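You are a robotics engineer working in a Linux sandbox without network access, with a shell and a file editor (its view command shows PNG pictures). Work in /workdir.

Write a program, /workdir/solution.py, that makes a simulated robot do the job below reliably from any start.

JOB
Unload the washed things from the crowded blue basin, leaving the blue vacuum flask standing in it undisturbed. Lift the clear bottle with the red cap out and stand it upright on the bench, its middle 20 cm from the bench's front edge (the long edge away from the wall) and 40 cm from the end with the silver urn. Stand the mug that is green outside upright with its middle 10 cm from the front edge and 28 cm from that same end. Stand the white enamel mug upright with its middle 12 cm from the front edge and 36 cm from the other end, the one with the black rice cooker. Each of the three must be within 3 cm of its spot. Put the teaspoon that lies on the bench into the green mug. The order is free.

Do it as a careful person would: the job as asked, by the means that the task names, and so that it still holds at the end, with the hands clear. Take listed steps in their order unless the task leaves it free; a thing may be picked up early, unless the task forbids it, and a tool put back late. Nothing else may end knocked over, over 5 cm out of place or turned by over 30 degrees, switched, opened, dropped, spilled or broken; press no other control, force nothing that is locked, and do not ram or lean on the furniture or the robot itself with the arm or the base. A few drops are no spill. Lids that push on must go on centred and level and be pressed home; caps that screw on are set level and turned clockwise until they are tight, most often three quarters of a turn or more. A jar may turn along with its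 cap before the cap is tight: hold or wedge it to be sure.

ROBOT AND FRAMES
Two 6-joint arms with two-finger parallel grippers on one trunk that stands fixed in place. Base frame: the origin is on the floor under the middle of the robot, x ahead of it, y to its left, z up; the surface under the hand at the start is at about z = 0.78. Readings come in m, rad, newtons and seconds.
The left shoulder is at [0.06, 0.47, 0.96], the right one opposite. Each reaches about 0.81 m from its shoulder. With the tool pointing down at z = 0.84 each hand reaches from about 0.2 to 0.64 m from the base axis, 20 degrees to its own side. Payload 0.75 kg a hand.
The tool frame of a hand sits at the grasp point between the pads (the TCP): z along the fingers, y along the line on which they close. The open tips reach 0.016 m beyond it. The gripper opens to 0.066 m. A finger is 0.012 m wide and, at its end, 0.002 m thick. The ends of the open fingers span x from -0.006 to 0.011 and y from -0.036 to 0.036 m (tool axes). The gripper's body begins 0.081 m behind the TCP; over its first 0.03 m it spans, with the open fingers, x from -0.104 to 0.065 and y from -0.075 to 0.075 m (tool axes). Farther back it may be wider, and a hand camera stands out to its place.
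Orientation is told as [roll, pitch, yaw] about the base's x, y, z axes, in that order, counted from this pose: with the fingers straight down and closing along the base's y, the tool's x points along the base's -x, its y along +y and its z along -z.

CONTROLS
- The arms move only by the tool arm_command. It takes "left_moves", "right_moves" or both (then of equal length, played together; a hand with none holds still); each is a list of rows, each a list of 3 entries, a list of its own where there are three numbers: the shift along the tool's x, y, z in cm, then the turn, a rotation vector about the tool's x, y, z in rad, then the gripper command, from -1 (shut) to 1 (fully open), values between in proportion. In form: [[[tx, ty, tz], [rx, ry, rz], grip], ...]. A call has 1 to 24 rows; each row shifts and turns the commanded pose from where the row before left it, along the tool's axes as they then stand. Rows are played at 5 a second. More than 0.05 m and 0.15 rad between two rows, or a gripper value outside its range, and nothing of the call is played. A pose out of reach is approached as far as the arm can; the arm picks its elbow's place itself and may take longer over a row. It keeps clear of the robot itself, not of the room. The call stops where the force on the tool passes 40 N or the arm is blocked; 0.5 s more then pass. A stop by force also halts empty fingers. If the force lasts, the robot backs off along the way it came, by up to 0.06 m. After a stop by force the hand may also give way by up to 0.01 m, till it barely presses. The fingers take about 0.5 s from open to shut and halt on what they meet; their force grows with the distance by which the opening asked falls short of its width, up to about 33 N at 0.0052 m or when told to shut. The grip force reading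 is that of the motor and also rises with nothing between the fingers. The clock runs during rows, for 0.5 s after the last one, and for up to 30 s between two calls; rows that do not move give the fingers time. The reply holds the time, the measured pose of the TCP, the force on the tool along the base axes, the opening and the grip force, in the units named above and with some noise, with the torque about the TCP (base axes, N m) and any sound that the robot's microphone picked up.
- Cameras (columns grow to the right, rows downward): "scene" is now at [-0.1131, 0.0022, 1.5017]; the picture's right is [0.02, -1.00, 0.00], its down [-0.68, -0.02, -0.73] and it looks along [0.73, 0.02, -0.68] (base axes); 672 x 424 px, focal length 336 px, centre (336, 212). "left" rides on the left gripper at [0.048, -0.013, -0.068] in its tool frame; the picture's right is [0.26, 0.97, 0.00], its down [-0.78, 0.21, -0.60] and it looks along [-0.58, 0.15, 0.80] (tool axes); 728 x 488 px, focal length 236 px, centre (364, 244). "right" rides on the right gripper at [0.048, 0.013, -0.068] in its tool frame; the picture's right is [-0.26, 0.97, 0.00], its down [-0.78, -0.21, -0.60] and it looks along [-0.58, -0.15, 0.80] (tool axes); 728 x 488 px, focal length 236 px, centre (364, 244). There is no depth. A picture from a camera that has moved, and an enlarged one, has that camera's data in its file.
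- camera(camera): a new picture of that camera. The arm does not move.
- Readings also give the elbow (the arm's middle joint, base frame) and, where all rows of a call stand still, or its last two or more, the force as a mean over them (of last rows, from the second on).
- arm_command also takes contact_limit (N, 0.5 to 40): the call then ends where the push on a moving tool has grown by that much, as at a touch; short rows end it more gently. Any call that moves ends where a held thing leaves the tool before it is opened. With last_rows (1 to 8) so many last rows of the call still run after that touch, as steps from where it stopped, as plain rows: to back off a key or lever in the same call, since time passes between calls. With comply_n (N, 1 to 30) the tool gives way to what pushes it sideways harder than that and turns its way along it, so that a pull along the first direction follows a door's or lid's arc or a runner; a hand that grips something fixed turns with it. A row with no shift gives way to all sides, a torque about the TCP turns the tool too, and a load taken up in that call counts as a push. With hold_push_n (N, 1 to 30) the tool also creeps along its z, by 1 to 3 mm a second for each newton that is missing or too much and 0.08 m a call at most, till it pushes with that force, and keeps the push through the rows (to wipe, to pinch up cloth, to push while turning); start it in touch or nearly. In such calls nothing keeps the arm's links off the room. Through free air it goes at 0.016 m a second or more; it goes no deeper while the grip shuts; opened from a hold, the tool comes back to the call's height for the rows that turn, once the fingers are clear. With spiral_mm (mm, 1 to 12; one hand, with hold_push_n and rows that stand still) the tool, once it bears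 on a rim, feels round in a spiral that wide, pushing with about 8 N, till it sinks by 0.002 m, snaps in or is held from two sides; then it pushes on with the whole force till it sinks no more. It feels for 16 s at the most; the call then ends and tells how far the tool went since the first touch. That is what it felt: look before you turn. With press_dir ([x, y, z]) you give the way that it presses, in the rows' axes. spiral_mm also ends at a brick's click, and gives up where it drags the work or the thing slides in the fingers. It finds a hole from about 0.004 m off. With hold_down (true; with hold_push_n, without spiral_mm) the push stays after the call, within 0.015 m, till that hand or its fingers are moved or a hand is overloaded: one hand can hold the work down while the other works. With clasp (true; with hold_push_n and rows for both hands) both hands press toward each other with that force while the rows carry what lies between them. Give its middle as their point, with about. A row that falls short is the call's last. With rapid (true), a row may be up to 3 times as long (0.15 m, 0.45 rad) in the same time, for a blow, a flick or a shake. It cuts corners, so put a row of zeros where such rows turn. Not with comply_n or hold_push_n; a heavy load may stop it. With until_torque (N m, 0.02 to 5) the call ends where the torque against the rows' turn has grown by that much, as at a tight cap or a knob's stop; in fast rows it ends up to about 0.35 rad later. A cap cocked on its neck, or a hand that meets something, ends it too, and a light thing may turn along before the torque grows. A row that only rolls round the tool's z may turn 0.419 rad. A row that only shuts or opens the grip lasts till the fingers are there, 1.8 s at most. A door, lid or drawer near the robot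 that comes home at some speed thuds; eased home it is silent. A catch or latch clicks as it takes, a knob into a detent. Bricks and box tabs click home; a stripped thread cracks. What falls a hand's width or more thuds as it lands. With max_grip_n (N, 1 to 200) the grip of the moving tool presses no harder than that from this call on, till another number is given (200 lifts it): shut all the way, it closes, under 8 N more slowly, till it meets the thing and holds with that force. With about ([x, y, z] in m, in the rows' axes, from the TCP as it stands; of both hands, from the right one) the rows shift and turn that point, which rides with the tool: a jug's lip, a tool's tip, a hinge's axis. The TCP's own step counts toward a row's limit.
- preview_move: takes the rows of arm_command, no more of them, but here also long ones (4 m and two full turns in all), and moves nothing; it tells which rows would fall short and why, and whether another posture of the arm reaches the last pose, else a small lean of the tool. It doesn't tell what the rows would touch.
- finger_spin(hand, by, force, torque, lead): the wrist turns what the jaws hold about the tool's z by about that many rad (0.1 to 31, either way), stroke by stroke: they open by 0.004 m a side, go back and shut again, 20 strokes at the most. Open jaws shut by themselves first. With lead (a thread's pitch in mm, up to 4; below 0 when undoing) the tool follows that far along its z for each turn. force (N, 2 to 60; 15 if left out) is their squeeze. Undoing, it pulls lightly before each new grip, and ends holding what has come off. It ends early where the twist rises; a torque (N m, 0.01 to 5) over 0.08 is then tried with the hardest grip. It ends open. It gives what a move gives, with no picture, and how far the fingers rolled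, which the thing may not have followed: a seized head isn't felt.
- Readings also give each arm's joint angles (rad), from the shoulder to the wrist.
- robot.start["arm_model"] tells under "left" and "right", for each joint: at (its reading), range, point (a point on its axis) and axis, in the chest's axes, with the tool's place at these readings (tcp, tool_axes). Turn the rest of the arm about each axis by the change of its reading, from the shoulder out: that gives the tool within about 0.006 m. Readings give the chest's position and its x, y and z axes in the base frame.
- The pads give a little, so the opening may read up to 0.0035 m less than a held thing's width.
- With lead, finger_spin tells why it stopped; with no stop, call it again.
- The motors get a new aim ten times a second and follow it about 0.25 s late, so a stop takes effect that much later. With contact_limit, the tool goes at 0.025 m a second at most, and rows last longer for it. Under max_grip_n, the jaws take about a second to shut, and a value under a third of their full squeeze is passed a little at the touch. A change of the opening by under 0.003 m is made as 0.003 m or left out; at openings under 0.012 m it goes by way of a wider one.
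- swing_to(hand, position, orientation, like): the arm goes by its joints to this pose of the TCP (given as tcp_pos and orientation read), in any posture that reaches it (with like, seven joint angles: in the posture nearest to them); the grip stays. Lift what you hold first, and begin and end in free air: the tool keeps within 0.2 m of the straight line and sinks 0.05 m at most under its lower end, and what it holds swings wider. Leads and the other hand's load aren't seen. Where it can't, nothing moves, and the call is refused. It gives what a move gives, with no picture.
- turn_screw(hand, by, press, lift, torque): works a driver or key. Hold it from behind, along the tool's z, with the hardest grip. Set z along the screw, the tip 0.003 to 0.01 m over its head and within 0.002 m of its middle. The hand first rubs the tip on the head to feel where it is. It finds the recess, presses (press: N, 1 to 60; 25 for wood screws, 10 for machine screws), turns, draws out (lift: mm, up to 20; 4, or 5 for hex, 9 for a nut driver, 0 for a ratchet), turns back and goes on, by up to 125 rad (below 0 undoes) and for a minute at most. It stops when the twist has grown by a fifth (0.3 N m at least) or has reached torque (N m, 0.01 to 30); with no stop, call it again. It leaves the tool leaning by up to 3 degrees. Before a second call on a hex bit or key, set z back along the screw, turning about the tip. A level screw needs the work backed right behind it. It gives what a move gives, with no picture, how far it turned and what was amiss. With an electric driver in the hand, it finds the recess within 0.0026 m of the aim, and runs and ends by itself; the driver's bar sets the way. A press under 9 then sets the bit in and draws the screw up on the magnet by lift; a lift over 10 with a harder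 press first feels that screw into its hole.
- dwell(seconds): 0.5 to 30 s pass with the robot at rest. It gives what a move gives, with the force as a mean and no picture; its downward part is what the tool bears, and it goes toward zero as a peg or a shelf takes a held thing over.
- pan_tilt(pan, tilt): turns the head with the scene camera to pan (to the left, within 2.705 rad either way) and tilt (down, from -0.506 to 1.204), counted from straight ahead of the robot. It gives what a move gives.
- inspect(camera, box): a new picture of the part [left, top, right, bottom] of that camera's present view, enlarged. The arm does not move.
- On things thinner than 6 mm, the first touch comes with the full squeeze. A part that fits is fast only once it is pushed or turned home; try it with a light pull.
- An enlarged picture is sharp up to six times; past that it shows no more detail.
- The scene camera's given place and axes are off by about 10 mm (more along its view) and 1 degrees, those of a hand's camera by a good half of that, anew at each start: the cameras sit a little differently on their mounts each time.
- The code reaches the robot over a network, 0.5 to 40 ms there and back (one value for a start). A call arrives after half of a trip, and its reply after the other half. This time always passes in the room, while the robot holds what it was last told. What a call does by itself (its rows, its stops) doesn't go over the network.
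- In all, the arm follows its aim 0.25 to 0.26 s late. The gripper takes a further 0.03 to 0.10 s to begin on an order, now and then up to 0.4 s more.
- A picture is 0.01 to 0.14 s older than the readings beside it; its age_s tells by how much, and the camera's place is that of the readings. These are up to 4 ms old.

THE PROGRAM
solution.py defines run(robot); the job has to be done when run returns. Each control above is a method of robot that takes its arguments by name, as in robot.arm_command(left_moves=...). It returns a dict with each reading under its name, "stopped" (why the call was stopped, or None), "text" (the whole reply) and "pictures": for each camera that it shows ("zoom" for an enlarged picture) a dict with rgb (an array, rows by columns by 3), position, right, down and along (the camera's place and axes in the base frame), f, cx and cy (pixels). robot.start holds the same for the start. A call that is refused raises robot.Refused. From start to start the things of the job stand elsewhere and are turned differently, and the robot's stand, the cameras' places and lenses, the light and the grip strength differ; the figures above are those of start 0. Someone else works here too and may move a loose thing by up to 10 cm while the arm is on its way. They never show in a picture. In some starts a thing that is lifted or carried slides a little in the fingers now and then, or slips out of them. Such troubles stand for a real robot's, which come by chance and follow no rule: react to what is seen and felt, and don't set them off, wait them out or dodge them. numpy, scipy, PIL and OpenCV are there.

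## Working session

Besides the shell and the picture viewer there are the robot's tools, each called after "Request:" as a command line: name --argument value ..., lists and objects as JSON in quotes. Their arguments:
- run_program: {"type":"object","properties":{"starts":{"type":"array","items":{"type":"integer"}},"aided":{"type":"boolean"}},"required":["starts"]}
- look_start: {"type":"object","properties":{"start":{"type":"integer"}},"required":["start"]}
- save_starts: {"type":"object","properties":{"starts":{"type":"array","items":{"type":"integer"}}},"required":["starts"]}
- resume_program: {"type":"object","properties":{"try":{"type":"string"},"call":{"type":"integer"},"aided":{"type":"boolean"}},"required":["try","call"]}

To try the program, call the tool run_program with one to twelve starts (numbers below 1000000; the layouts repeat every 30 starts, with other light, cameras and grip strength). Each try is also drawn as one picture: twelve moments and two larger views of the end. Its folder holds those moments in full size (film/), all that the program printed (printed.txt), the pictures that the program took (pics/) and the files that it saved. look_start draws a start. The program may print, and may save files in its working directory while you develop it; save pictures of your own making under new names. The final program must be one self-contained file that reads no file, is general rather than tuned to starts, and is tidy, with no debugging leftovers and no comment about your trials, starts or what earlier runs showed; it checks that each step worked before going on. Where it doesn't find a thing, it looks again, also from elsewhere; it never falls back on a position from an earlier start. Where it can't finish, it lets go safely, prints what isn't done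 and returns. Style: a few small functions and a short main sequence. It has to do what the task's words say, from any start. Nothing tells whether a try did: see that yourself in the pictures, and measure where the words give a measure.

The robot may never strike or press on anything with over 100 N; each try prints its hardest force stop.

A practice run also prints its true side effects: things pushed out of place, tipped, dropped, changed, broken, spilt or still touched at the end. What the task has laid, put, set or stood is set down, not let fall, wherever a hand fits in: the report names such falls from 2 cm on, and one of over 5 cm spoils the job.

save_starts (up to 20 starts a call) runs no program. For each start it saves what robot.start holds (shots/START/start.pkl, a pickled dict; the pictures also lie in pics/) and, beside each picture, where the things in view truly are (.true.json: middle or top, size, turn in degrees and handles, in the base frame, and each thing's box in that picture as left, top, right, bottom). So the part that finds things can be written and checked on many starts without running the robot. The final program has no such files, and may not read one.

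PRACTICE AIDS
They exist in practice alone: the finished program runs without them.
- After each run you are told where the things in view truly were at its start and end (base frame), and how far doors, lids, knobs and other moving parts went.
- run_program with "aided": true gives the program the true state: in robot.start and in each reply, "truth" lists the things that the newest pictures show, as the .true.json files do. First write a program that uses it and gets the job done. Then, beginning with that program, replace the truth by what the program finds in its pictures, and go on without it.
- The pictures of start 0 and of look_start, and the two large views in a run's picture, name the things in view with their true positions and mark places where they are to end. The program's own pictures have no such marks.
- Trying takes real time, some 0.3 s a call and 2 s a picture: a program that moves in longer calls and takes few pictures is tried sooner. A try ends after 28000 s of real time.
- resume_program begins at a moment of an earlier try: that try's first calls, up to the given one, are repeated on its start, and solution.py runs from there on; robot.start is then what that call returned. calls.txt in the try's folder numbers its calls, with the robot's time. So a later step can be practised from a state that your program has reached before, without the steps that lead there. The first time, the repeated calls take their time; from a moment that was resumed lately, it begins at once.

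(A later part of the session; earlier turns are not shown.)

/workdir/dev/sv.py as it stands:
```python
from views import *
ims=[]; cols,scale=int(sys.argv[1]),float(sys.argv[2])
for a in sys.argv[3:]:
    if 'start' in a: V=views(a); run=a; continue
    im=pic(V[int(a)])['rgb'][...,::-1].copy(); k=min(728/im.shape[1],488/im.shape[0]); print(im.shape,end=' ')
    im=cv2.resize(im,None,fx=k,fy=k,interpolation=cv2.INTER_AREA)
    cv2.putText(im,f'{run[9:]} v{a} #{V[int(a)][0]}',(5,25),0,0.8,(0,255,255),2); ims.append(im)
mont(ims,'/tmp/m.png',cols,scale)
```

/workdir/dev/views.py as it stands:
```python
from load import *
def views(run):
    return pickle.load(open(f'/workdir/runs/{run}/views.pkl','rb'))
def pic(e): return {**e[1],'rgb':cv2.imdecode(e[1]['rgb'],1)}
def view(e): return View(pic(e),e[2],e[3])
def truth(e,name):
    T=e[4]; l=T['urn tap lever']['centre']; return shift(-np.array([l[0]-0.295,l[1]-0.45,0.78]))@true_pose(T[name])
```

Request:
run_program --starts '[2,3,15,7]' --aided true

```text
start 2: the program ran to its end; ended at 532 s after 265 calls; force stops 0; side effects: none; picture: runs/016_start2/film.png
truly, at the start (base frame, m): water bottle middle [0.438, -0.015, 0.889], turned 180.0 degrees; tea bench top [0.635, -0.1, 0.78], turned -90.0 degrees; mug middle [0.538, -0.043, 0.831], turned -90.0 degrees; enamel mug middle [0.443, -0.155, 0.824], turned 90.0 degrees; teaspoon middle [0.383, 0.14, 0.787], turned 180.0 degrees; vacuum flask middle [0.548, -0.175, 0.91], turned 180.0 degrees; flask cup middle [0.548, -0.175, 1.016], turned 180.0 degrees; basin middle [0.493, -0.1, 0.855], turned -90.0 degrees
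truly, at the end (base frame, m): water bottle middle [0.54, 0.146, 0.885], turned -150.0 degrees; tea bench top [0.635, -0.1, 0.78], turned -90.0 degrees; mug middle [0.435, 0.263, 0.827], turned -59.0 degrees; enamel mug middle [0.453, -0.391, 0.82], turned 1.0 degrees; teaspoon middle [0.437, 0.298, 0.851], turned -109.0 degrees; vacuum flask middle [0.548, -0.175, 0.91], turned 180.0 degrees; urn tap lever middle [0.62, 0.35, 0.953], turned to 0.0 degrees (shut 0.0, open 60.0); urn lid middle [0.776, 0.35, 1.187], turned -90.0 degrees; flask cup middle [0.548, -0.175, 1.016], turned 180.0 degrees
truly, parts that move: urn tap lever turns from 0 (shut) to 60 (open) degrees: 0 at the start, 0 to 0 on the way, 0 at the end; urn heat dial turns from 180 (shut) to 0 (open) degrees: 180 at the start, 180 to 180 on the way, 180 at the end; rice cooker heat dial turns from 210 (shut) to 0 (open) degrees: 210 at the start, 210 to 210 on the way, 210 at the end
the right arm stopped in row 9 (right hand): the held thing left the tool; the commanded pose is now the measured one

start 3: the program ran to its end; ended at 999 s after 551 calls; force stops 0; side effects: none; picture: runs/016_start3/film.png
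truly, at the start (base frame, m): water bottle middle [0.465, -0.004, 0.889], turned 180.0 degrees; tea bench top [0.635, -0.05, 0.78], turned -90.0 degrees; mug middle [0.565, -0.032, 0.831], turned -90.0 degrees; enamel mug middle [0.47, -0.144, 0.824], turned 90.0 degrees; teaspoon middle [0.388, 0.135, 0.787], turned -167.0 degrees; vacuum flask middle [0.575, -0.164, 0.91], turned -180.0 degrees; flask cup middle [0.575, -0.164, 1.016], turned 180.0 degrees; basin middle [0.52, -0.089, 0.855], turned -90.0 degrees; urn tap lever middle [0.62, 0.4, 0.953], turned to 0.0 degrees (shut 0.0, open 60.0)
truly, at the end (base frame, m): water bottle middle [0.533, 0.2, 0.885], turned -152.0 degrees; tea bench top [0.635, -0.05, 0.78], turned -90.0 degrees; mug middle [0.443, 0.307, 0.827], turned -39.0 degrees; enamel mug middle [0.468, -0.341, 0.82], turned -1.0 degrees; teaspoon middle [0.388, 0.133, 0.787], turned -170.0 degrees; vacuum flask middle [0.575, -0.164, 0.91], turned -180.0 degrees; urn lid middle [0.776, 0.4, 1.187], turned -90.0 degrees; urn tap lever middle [0.62, 0.4, 0.953], turned to 0.0 degrees (shut 0.0, open 60.0); flask cup middle [0.575, -0.164, 1.016], turned -180.0 degrees
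truly, parts that move: urn tap lever turns from 0 (shut) to 60 (open) degrees: 0 at the start, 0 to 0 on the way, 0 at the end; urn heat dial turns from 180 (shut) to 0 (open) degrees: 180 at the start, 180 to 180 on the way, 180 at the end; rice cooker heat dial turns from 210 (shut) to 0 (open) degrees: 210 at the start, 210 to 210 on the way, 210 at the end
the left hand does not see the green mug where it was
the left hand does not hold the teaspoon
the left hand does not hold the teaspoon
the left hand does not hold the teaspoon
the left hand does not hold the teaspoon
the left hand does not hold the teaspoon
the left hand does not hold the teaspoon
the left hand does not hold the teaspoon
the left hand does not hold the teaspoon
the left hand does not hold the teaspoon
the left hand does not hold the teaspoon
the left hand does not hold the teaspoon
the left hand does not hold the teaspoon
the left hand does not hold the teaspoon
the left hand does not hold the teaspoon
the left hand does not hold the teaspoon
Not done: teaspoon

start 15: the program ran to its end; ended at 874 s after 367 calls; force stops 0; side effects: none; picture: runs/016_start15/film.png
truly, at the start (base frame, m): water bottle middle [0.415, -0.054, 0.889], turned 180.0 degrees; mug middle [0.515, -0.082, 0.831], turned -90.0 degrees; enamel mug middle [0.42, -0.194, 0.824], turned 90.0 degrees; teaspoon middle [0.346, 0.116, 0.787], turned -21.0 degrees; vacuum flask middle [0.525, -0.214, 0.91], turned 180.0 degrees; flask cup middle [0.525, -0.214, 1.016], turned 180.0 degrees; basin middle [0.47, -0.139, 0.855], turned -90.0 degrees; lid middle [0.765, -0.269, 0.887], turned -90.0 degrees
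truly, at the end (base frame, m): water bottle middle [0.493, 0.144, 0.885], turned -150.0 degrees; tea bench top [0.585, -0.1, 0.78], turned -90.0 degrees; mug middle [0.385, 0.271, 0.827], turned 3.0 degrees; enamel mug middle [0.403, -0.387, 0.82], turned -22.0 degrees; teaspoon middle [0.346, 0.116, 0.787], turned -21.0 degrees; vacuum flask middle [0.525, -0.214, 0.91], turned 180.0 degrees; urn lid middle [0.726, 0.35, 1.187], turned -90.0 degrees; flask cup middle [0.525, -0.214, 1.016], turned 180.0 degrees; urn tap lever middle [0.57, 0.35, 0.953], turned to 0.0 degrees (shut 0.0, open 60.0); rice cooker lid middle [0.698, -0.55, 0.995], turned -90.0 degrees
truly, parts that move: urn tap lever turns from 0 (shut) to 60 (open) degrees: 0 at the start, 0 to 0 on the way, 0 at the end; urn heat dial turns from 180 (shut) to 0 (open) degrees: 180 at the start, 180 to 180 on the way, 180 at the end; rice cooker heat dial turns from 210 (shut) to 0 (open) degrees: 210 at the start, 210 to 210 on the way, 210 at the end
the left hand does not see the teaspoon where it was
the left hand does not see the teaspoon where it was
the left hand does not see the teaspoon where it was
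the left hand does not see the teaspoon where it was
the left hand does not see the teaspoon where it was
the left hand does not see the teaspoon where it was
the left hand does not see the teaspoon where it was
the left hand does not see the teaspoon where it was
the left hand does not see the teaspoon where it was
the left hand does not see the teaspoon where it was
the left hand does not see the teaspoon where it was
the left hand does not see the teaspoon where it was
the left hand does not see the teaspoon where it was
the left hand does not see the teaspoon where it was
the left hand does not see the teaspoon where it was
the left hand does not see the teaspoon where it was
the left hand does not see the teaspoon where it was
Not done: teaspoon

start 7: the program ran to its end; ended at 543 s after 264 calls; force stops 0; side effects: none; picture: runs/016_start7/film.png
truly, at the start (base frame, m): water bottle middle [0.415, 0.009, 0.889], turned 180.0 degrees; tea bench top [0.585, -0.05, 0.78], turned -90.0 degrees; mug middle [0.515, -0.019, 0.831], turned -90.0 degrees; enamel mug middle [0.42, -0.131, 0.824], turned 90.0 degrees; teaspoon middle [0.475, 0.134, 0.787], turned 180.0 degrees; vacuum flask middle [0.525, -0.151, 0.91], turned 180.0 degrees; flask cup middle [0.525, -0.151, 1.016], turned 180.0 degrees; basin middle [0.47, -0.076, 0.855], turned -90.0 degrees
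truly, at the end (base frame, m): water bottle middle [0.48, 0.194, 0.885], turned -151.0 degrees; tea bench top [0.585, -0.05, 0.78], turned -90.0 degrees; mug middle [0.382, 0.313, 0.827], turned -68.0 degrees; enamel mug middle [0.402, -0.343, 0.82], turned -11.0 degrees; teaspoon middle [0.394, 0.344, 0.852], turned -131.0 degrees; vacuum flask middle [0.525, -0.151, 0.91], turned 180.0 degrees; urn lid middle [0.726, 0.4, 1.187], turned -90.0 degrees; urn tap lever middle [0.57, 0.4, 0.953], turned to 0.0 degrees (shut 0.0, open 60.0); flask cup middle [0.525, -0.151, 1.016], turned 180.0 degrees; rice cooker lid middle [0.698, -0.5, 0.995], turned -90.0 degrees
truly, parts that move: urn tap lever turns from 0 (shut) to 60 (open) degrees: 0 at the start, 0 to 0 on the way, 0 at the end; urn heat dial turns from 180 (shut) to 0 (open) degrees: 180 at the start, 180 to 180 on the way, 180 at the end; rice cooker heat dial turns from 210 (shut) to 0 (open) degrees: 210 at the start, 210 to 210 on the way, 210 at the end
the left hand does not see the teaspoon where it was
```

```bash
cd /workdir; grep -A14 "MOVE teaspoon" runs/016_start3/log.txt | head -14 | cut -c1-170; grep "steps\|grip 0 " runs/016_start3/log.txt | tail -8 | cut -c1-150;  grep -A8 "MOVE teaspoon" runs/016_start15/log.txt | head -9 | cut -c1-170; grep -B3 "does not see" runs/016_start7/log.txt | cut -c1-170; grep -B3 "does not see" runs/016_start3/log.txt | cut -c1-170; grep -A22 "MOVE bottle" runs/016_start15/log.txt | tail -16 | cut -c1-150
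```

```text
#221 MOVE teaspoon left cost 0.050 grip [-0.041 -0.002 0.017] z[0. 0.24 -0.97] y[0. 0.97 0.24] place [0.104 0.387 0.08] -85 cpu 0.2
#222 grip 0.03 0.0296 [4.1 1.6 -2.7]
#222 route M 0.68 gap 0.018 strain 0.00 top 0.50 cpu 1.1
#224 go [0.1 0.216 0.104] err [-0.8 -0.3 -5. -0.1 0.6 -0.2] op 0.0296
#225 v60 CLOSE teaspoon 0.62 [0.065 0.186 0.] -165 true [0.063 0.185 0.] -167.0 0
#226 go [0.102 0.207 0.056] err [-1.3 -0.4 -2. -0.2 0.2 -0.2] op 0.0296
#227 v61 CLOSE teaspoon 0.54 [0.065 0.186 0.] -163 true [0.063 0.185 0.] -167.0 0
#228 go [0.104 0.2 0.025] err [1.6 -0.8 1.1 0.1 -0.3 0.] op 0.0296
#234 touch True [0.108 0.197 0.02] [-3.8 3.8 10.7]
#234 steps ['25.5/5' '23.8/6' '22.0/5' '20.3/6' '20.3/9' '20.3/11']
#237 go [0.108 0.197 0.022] err [-0.1 1.2 -1.8 0.1 0.2 -0.2] op 0.0296
#238 grip 0 0.0 [1.2 -0.5 -3.1]
the left hand does not hold the teaspoon
#239 grip 0.03 0.0299 [6.6 -6.4 -2.1]
#473 steps ['22.1/6' '22.1/10' '21.8/11']
#477 grip 0 0.0 [9.1 -6.4 -1.3]
#494 steps ['21.8/9' '22.0/12' '22.0/13']
#498 grip 0 0.0 [-1.8 0.9 -2.3]
#517 steps ['24.8/6' '22.6/5' '22.1/8' '22.1/11']
#521 grip 0 0.0 [6.3 -5.3 -3.6]
#539 steps ['23.7/3' '24.0/3' '24.3/4']
#543 grip 0 0.0 [5.5 -2.8 -3.4]
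#179 MOVE teaspoon left cost 0.020 grip [-0.047 -0. 0.017] z[0.12 0. -0.99] y[0. -1. 0.] place [0.087 0.353 0.08] 68 cpu 0.2
#180 grip 0.03 0.0296 [7.2 -0.4 5.3]
#180 route M 0.58 gap 0.051 strain 0.00 top 0.50 cpu 1.2
#182 go [0.017 0.234 0.106] err [2.6 0.4 -3.5 0.9 0.5 0.4] op 0.0296
#183 v49 CLOSE teaspoon 0.43 [0.072 0.217 0.] -21 true [0.071 0.216 0.] -21.0 0
#184 go [0.023 0.236 0.056] err [0.2 -0.3 0.9 -0.2 -0.1 0.1] op 0.0296
#185 v50 CLOSE teaspoon 0.29 [0.072 0.218 0.] -29 true [0.071 0.216 0.] -21.0 0
#186 go [0.017 0.234 0.106] err [-1.8 0.1 -4.8 0.6 0.8 -0.1] op 0.0296
the left hand does not see the teaspoon where it was
#92 go [0.189 0.207 0.052] err [0.1 -0.3 0.6 0.1 -0.2 -0.3] op 0.0301
#93 v34 CLOSE teaspoon 0.13 [0.193 0.163 0.] 170 true [0.202 0.246 -0.003] -179.0 13
#94 go [0.19 0.226 0.097] err [-3.2 0.7 -9.2 0.6 1. 0.2] op 0.0301
the left hand does not see the teaspoon where it was
#149 go [0.204 0.02 0.134] err [-1.2 0.4 -2. 0.1 0.9 0.] op 0.0359
#150 v46 CLOSE green mug 0.83 [0.169 0.037 0.006] -92 true [0.168 0.039 0.004] -90.0 0
#152 go [0.187 0.033 0.168] err [-2. 0.6 -1.8 -0.1 0.6 0.3] op 0.0359
the left hand does not see the green mug where it was
#94 go [0.139 0.045 0.209] err [0.6 0.5 -0.2 0.2 -0. -0.3] op 0.066
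#95 v35 CLOSE bottle 0.88 [0.139 0.045 0.006] 0 true [0.14 0.046 0.004] 180.0 0
#95 go [0.139 0.046 0.209] err [0.8 0.2 -0.9 0.2 -0. -0.3] op 0.066
#96 grip 0 0.0308 [-7.9 11.0 0.8]
#97 go [0.121 0.055 0.217] err [2.8 1.3 -6.8 1.4 -0.7 -0.6] op 0.0308
#99 go [0.123 0.056 0.24] err [0.1 -0.1 0.3 -0.3 -0.1 0.] op 0.0308
#99 route M 1.05 gap 0.012 strain 0.00 top 0.46 cpu 1.5
#102 go [0.199 0.25 0.244] err [-0.3 -0.7 -1.1 -0.1 -0.2 -0.2] op 0.0308
#103 go [0.199 0.25 0.216] err [0.3 0.5 1.2 -0.1 0.3 -0.1] op 0.0308
#111 touch True [0.2 0.25 0.205] [1.4 -1.6 4.4]
#111 steps ['214.7/2' '213.0/2' '210.5/1' '208.5/1' '206.7/1' '204.9/1' '204.8/3' '205.0/4']
#111 PUT bottle
#112 grip 0.066 0.0658 [-0.5 -1.0 1.7]
#113 go [0.174 0.26 0.225] err [0.1 -0.3 -1.7 -0. 0.3 0.4] op 0.0658
#114 go [0.146 0.27 0.245] err [-1.2 -0.5 0.7 -0. 0. -0.3] op 0.0658
#114 route M 0.47 gap 0.047 strain 0.00 top 0.49 cpu 1.2
```

```bash
cd /workdir/dev && grep -h "touch True" -A3 ../runs/01[16]_*/log.txt | grep -B3 "grip 0 " | grep -E "touch|grip" | awk '/touch/{z=$6} /grip/{printf "%s:%s ", z, $4}'; python sv.py 3 0.8 016_start15 49 50 46 016_start3 60 61 57
```

```text
0.017]:0.008 0.019]:0.0065 0.016]:0.008 0.019]:0.0062 0.017]:0.0076 0.017]:0.0076 0.019]:0.0061 0.017]:0.007 0.021]:0.0043 0.016]:0.0072 0.02]:0.0 0.02]:0.0 0.02]:0.0 0.02]:0.0 0.022]:0.0 0.022]:0.0 0.022]:0.0 0.022]:0.0 0.022]:0.0 0.022]:0.0 0.022]:0.0 0.022]:0.0 0.022]:0.0 0.022]:0.0 0.024]:0.0 0.017]:0.0042 0.014]:0.0077 (488, 728, 3) (488, 728, 3) (424, 672, 3) (488, 728, 3) (488, 728, 3) (424, 672, 3) 
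```

View /tmp/m.png

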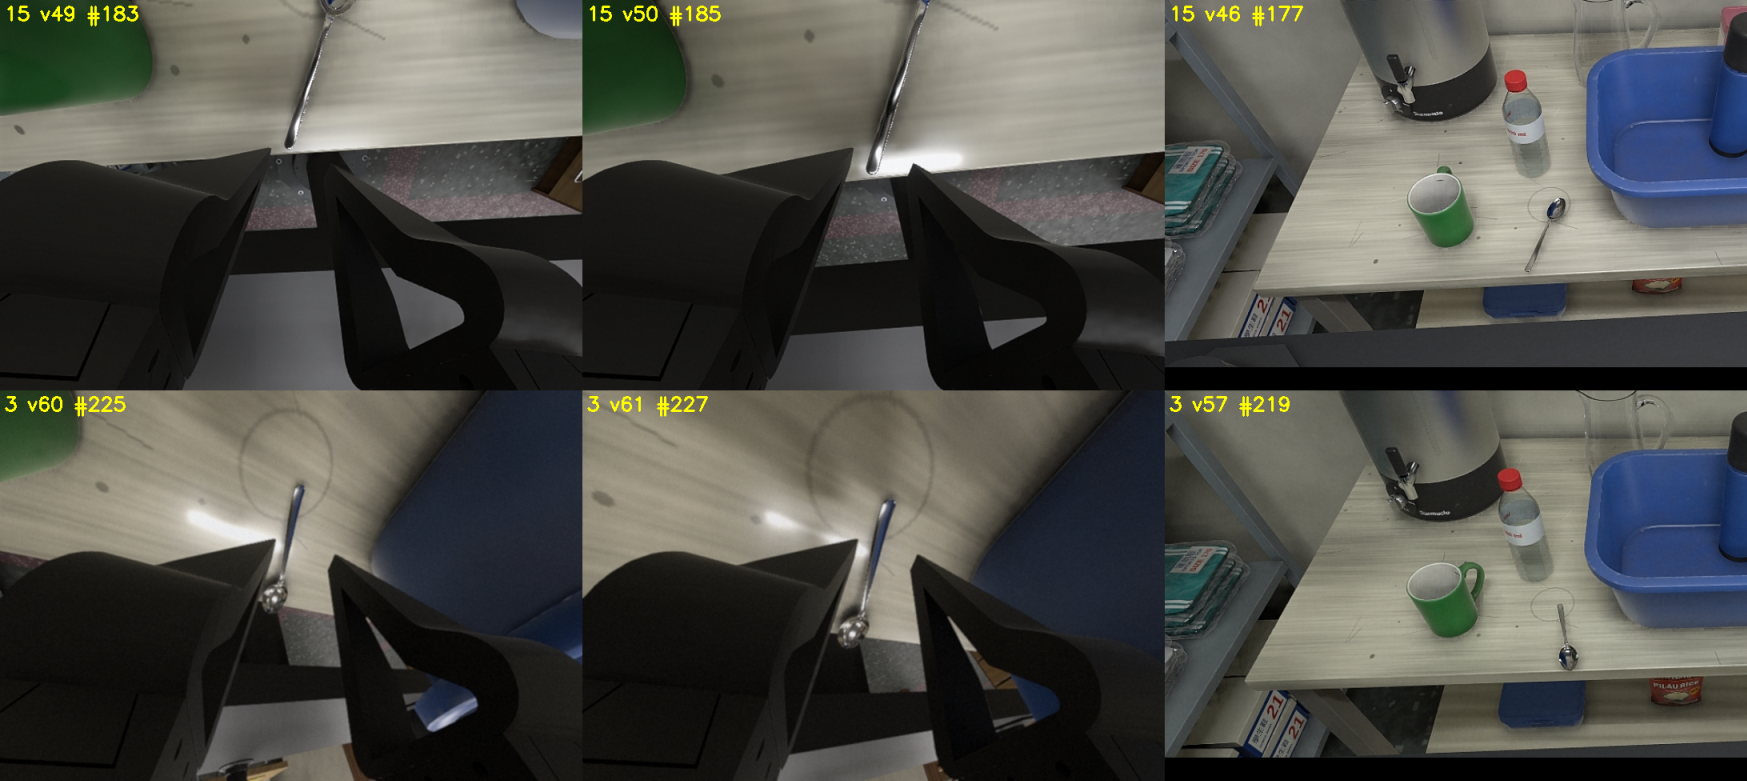

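```bash
cd /workdir && cat build.sh && wc -l src/* && cat src/1_geom.py src/2_vision.py
```

```text
#!/bin/sh
cd /workdir
if [ "$1" = final ]; then cat src/*.py > solution.py; else cat src/*.py dev/wrap.py > solution.py; fi
python -m py_compile solution.py && wc -l solution.py
   92 src/1_geom.py
  169 src/2_vision.py
  193 src/3_things.py
  331 src/4_plan.py
  255 src/6_main.py
 1040 total
"""Unload the bottle and the two mugs from the basin and put the teaspoon into the green mug.

Poses are 4 x 4 matrices, in metres; most functions also take stacks of them. They are given in the
bench's frame: the origin is the middle of its front edge, x points to the wall and y to the urn's end.
"""
from collections import Counter, namedtuple
from contextlib import suppress
from itertools import product

import cv2
import numpy as np
from numpy.linalg import inv
from scipy.interpolate import BSpline, make_interp_spline
from scipy.ndimage import gaussian_filter, gaussian_filter1d
from scipy.optimize import least_squares
from scipy.signal import find_peaks
from scipy.spatial.transform import Rotation

BENCH_Z, BENCH_LENGTH, BENCH_DEPTH = 0.78, 1.30, 0.62
BASIN_CORE = np.array([0.072, 0.092])  # half sides of the rectangle that the walls run round
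BASIN_HEIGHT, BASIN_FLOOR = 0.15, 0.004
SIDE = {"left": 1, "right": -1}
WIDE_OPEN = 0.066
PADS = np.array([0.0025, 0, 0.008])  # middle of the finger pads in the tool frame
UP = np.array([0, 0, 1.0])


class Trouble(Exception):
    """A step did not work out."""


# ---------------------------------------------------------------- geometry

def length(vectors):
    return np.linalg.norm(vectors, axis=-1)


def unit(vector):
    return vector / length(vector)


def grid(*ranges):
    return np.array(list(product(*ranges)), float)


def shift(vector):
    pose = np.tile(np.eye(4), np.shape(vector)[:-1] + (1, 1))
    pose[..., :3, 3] = vector
    return pose


def turn(axis, angle=1.0):
    """Rotation about the axis "x", "y" or "z", or by a rotation vector."""
    vector = np.multiply.outer(angle, np.eye(3)["xyz".index(axis)] if isinstance(axis, str) else axis)
    pose = shift(0 * vector)
    pose[..., :3, :3] = Rotation.from_rotvec(vector.reshape(-1, 3)).as_matrix().reshape(vector.shape + (3,))
    return pose


def steps(start, goal):
    """Shift and rotation vector that lead from one pose to another."""
    twist = goal[..., :3, :3] @ np.swapaxes(start[..., :3, :3], -1, -2)
    twist = Rotation.from_matrix(twist.reshape(-1, 3, 3)).as_rotvec().reshape(twist.shape[:-1])
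    return np.concatenate([(goal - start)[..., :3, 3], twist], -1)


def stepped(start, step):
    return shift(start[:3, 3] + step[..., :3]) @ turn(step[..., 3:]) @ shift(-start[:3, 3]) @ start


def carry(pose, points):
    """Points given in the frame of a pose, as seen from outside it."""
    return points @ np.swapaxes(pose[..., :3, :3], -1, -2) + pose[..., None, :3, 3]


def yaw_of(pose):
    return np.arctan2(pose[1, 0], pose[0, 0])


def fan(angles):
    return np.stack([np.cos(angles), np.sin(angles)], -1)


def ring(radius, z, count=24):
    return np.column_stack([radius * fan(np.arange(count) * 2 * np.pi / count), np.full(count, z)])


def pointing(yaw=0.0, tilt=0.0, lean=0.0, roll=0.0):
    """Tool pose with the pads at the origin, fingers down; tilt swings them forward, lean to the left."""
    return turn("z", yaw) @ turn("x", lean) @ turn("y", np.pi - tilt) @ turn("z", roll) @ shift(-PADS)


# ---------------------------------------------------------------- seeing

class View:
    """A picture, balanced to the room's own beige; frame carries its camera's stated pose to the true one."""

    def __init__(self, picture, beige=1.0, frame=np.eye(4)):
        self.rgb = (picture["rgb"] / beige + 6).astype(np.float32)
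        self.origin = frame[:3, :3] @ picture["position"] + frame[:3, 3]
        self.axes = frame[:3, :3] @ np.column_stack([picture[k] for k in ("right", "down", "along")])
        self.focal = picture["f"]
        self.centre = np.array([picture["cx"], picture["cy"]]) - 0.5
        r, g, b = cv2.split(cv2.GaussianBlur(self.rgb, (0, 0), 0.7))
        self.grey = (r + g + b) / np.percentile(r + g + b, 90)
        self.light = np.log(self.rgb[..., 0])  # in red light, white stands out from blue and green
        self.red = r > 1.9 * np.maximum(g, b)
        self.green = g > 1.3 * np.maximum(r, b)
        self.blue = (b > 1.7 * r) & (b > 1.3 * g)
        self.dark = (self.grey < 0.52) & ~self.blue & ~self.green & ~self.red
        self.white = (self.grey > 0.52) & (b > 1.08 * r) & (b < 1.6 * r) & ~self.green
        self.taken = np.zeros_like(self.red)  # by things that have been found

    def project(self, points):
        local = (points - self.origin) @ self.axes
        return self.centre + self.focal * local[..., :2] / np.maximum(local[..., 2:], 1e-3)

    def covers(self, points):
        pixels = self.project(points)
        return ((pixels > 0) & (pixels < self.grey.shape[::-1])).all(-1)

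    def silhouette(self, points):
        hull = cv2.convexHull(np.int32(self.project(points).round()))
        return cv2.fillConvexPoly(np.zeros(self.grey.shape, np.uint8), hull, 1) > 0

    def on_level(self, pixels, z):
        """Where the rays through these pixels reach the height z."""
        rays = (pixels - self.centre) / self.focal @ self.axes[:, :2].T + self.axes[:, 2]
        return self.origin + rays * (z - self.origin[2]) / rays[..., 2:]

    def sample(self, image, points):
        """Values of an image of this view at points of the room."""
        pixels = self.project(points).astype(np.float32).reshape(len(points), -1, 2)
        values = cv2.remap(np.float32(image), pixels, None, cv2.INTER_LINEAR, borderMode=cv2.BORDER_REPLICATE)
        return values.reshape(points.shape[:-1] + image.shape[2:])


def beige_of(picture):
    """Colour of the wall or the bench, which fill the brighter part of the picture."""
    pixels = picture["rgb"].reshape(-1, 3).astype(float)
    colour = np.median(pixels[pixels.sum(1) > np.percentile(pixels.sum(1), 70)], axis=0)
    return colour / colour.mean()


def best_of(finds):
    return max(finds, key=lambda find: find[0], default=(0, np.zeros(3)))


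def blobs(mask, least=30):
    """Pixels of each patch of a mask, the largest first."""
    mask = cv2.morphologyEx(np.uint8(mask), cv2.MORPH_OPEN, cv2.getStructuringElement(cv2.MORPH_CROSS, (3, 3)))
    _, labels, stats, _ = cv2.connectedComponentsWithStats(mask)
    order = 1 + np.argsort(-stats[1:, cv2.CC_STAT_AREA])
    return [np.argwhere(labels == k)[:, ::-1] for k in order if stats[k, cv2.CC_STAT_AREA] >= least]


def patch(middle, half, step):
    """A level square of points."""
    ticks = np.arange(-round(half / step), round(half / step) + 1) * step
    x, y = np.meshgrid(ticks, ticks, indexing="ij")
    return middle + np.stack([x, y, 0 * x], -1)


def fit_outline(view, model, guess, parts):
    """Fit model(parameters), a list of point sets, to the extents of blobs; parts are (pixels, directions)."""
    extents = [(pixels @ ways.T).max(0) + 0.3 for pixels, ways in parts]

    def misfit(parameters):
        return np.concatenate([(view.project(points) @ ways.T).max(0) - extent
                               for points, (_, ways), extent in zip(model(parameters), parts, extents)])

    fit = least_squares(misfit, guess, x_scale=0.01, loss="soft_l1", max_nfev=60)
    return fit.x, np.abs(fit.fun).mean()


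def bench_edge(view, axis, outside, inside, along):
    """Pixels of a straight edge of the bench top, searched from outside to inside along x or y."""
    across = np.linspace(outside, inside, int(abs(inside - outside) / 0.001))
    slopes = np.linspace(-0.1, 0.1, 81)
    points = np.full((len(slopes), len(across), len(along), 3), BENCH_Z)
    points[..., axis] = across[:, None] + slopes[:, None, None] * (along - along.mean())
    points[..., 1 - axis] = along
    rise = gaussian_filter1d(view.sample(view.grey, points), 1.5, axis=1, order=1)
    score = np.tanh(rise / 0.012).mean(2)
    place = find_peaks(score.max(0), height=0.8 * score.max())[0][-1]
    slope = score[:, place].argmax()
    near = slice(max(place - 4, 0), place + 5)
    weight = np.maximum(rise[slope, near], 0)[..., None] ** 2 + 1e-12
    found = (points[slope, near] * weight).sum(0) / weight.sum(0)
    return view.project(found[rise[slope, place] > 0.004])


def fit_bench(picture):
    """The bench's pose in the base frame, and the frame for this camera's views that squares up the top."""
    view, half = View(picture), BENCH_LENGTH / 2
    front = bench_edge(view, 0, 0.15, 0.5, np.linspace(-0.5, 0.5, 60))
    x = view.on_level(front, BENCH_Z)[:, 0].mean()
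    left = bench_edge(view, 1, 0.85, 0.4, x + np.linspace(0.02, 0.45, 50))
    y = view.on_level(left, BENCH_Z)[:, 1].mean() - half
    right = bench_edge(view, 1, y - half - 0.08, y - half + 0.07, x + np.linspace(0.02, 0.47, 70))
    back = bench_edge(view, 0, x + BENCH_DEPTH + 0.08, x + BENCH_DEPTH - 0.07, y + np.linspace(-0.33, 0.33, 50))
    edges = [(front, 0, 0), (back, 0, BENCH_DEPTH), (left, 1, half), (right, 1, -half)]

    def bench(p):
        return shift([p[4], p[5], BENCH_Z]) @ turn("z", p[6])

    def misfit(p):
        view.origin, view.axes = picture["position"] + p[0] * UP, turn(p[1:4])[:3, :3] @ axes
        gaps = [carry(inv(bench(p)), view.on_level(pixels, BENCH_Z))[:, axis] - place
                for pixels, axis, place in edges]
        return np.concatenate([np.concatenate(gaps) / 0.002, p[:1] / 0.012, p[1:4] / 0.02, p[6:] / 0.005])

    axes = view.axes
    fit = least_squares(misfit, [0, 0, 0, 0, x, y, 0], loss="soft_l1", x_scale=0.01)
    if np.abs(misfit(fit.x)).mean() > 0.6:
        raise Trouble("the bench's edges are not clear in the picture")
    frame = inv(bench(fit.x)) @ shift(view.origin) @ turn(fit.x[1:4]) @ shift(-np.array(picture["position"]))
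    return shift([-0.65 * fit.x[0], 0, 0]) @ bench(fit.x), frame  # the camera is off mostly along its view


def fit_fingertips(view, tool):
    """How far a hand camera sits from its stated place, in tool axes, from the open fingertips."""
    fingers = np.concatenate(blobs(view.dark, 5000))
    tips, parts = [], []
    for side in (1, -1):
        tips.append(grid((-0.002, 0.007), (side * 0.033, side * 0.0345), (0.016,)))
        tip, root = view.project(carry(tool, np.array([tips[-1].mean(0), [0, side * 0.045, -0.02]])))
        ways = fan(np.arctan2(*(tip - root)[::-1]) + np.linspace(-0.8, 0.8, 9))
        parts.append((fingers[length(fingers - tip) < 65], ways))
    offset, error = fit_outline(view, lambda p: [carry(tool, tip - p) for tip in tips], np.zeros(3), parts)
    if error > 1.2:
        raise Trouble("the fingertips are not clear in the picture")
    return offset


def find_basin(view):
    lip = ring(0.088, 0, 48) + np.column_stack([np.sign(ring(1, 0, 48)[:, :2]) * BASIN_CORE, np.zeros(48)])
    lip = np.concatenate([lip * 0.985 + BASIN_HEIGHT * UP, lip + (BASIN_HEIGHT - 0.009) * UP])
    ways = fan(np.linspace(-np.pi - 0.5, 0.5, 40))

    def basin(p):
        return shift([p[0], p[1], 0]) @ turn("z", p[2])

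    for pixels in blobs(view.blue, 2000):
        x, y, _ = view.on_level(pixels.mean(0), BASIN_HEIGHT)
        place, error = fit_outline(view, lambda p: [carry(basin(p), lip)], [x, y, 0], [(pixels, ways)])
        if error / view.focal < 0.004:
            return basin(place)
    raise Trouble("the basin is not in sight")


def find_flask(view, basin):
    """The flask's foot, from the black cup on top of it."""
    feet = patch(basin[:3, 3] + BASIN_FLOOR * UP, 0.11, 0.002).reshape(-1, 3)
    cup = np.concatenate([ring(0.034, 0.203), ring(0.028, 0.261), ring(0.015, 0.23)])
    score = view.sample(view.dark, feet[:, None] + cup).mean(1)
    if score.max() < 0.7:
        raise Trouble("the flask is not in sight")
    return feet[score > score.max() - 0.03].mean(0)
```

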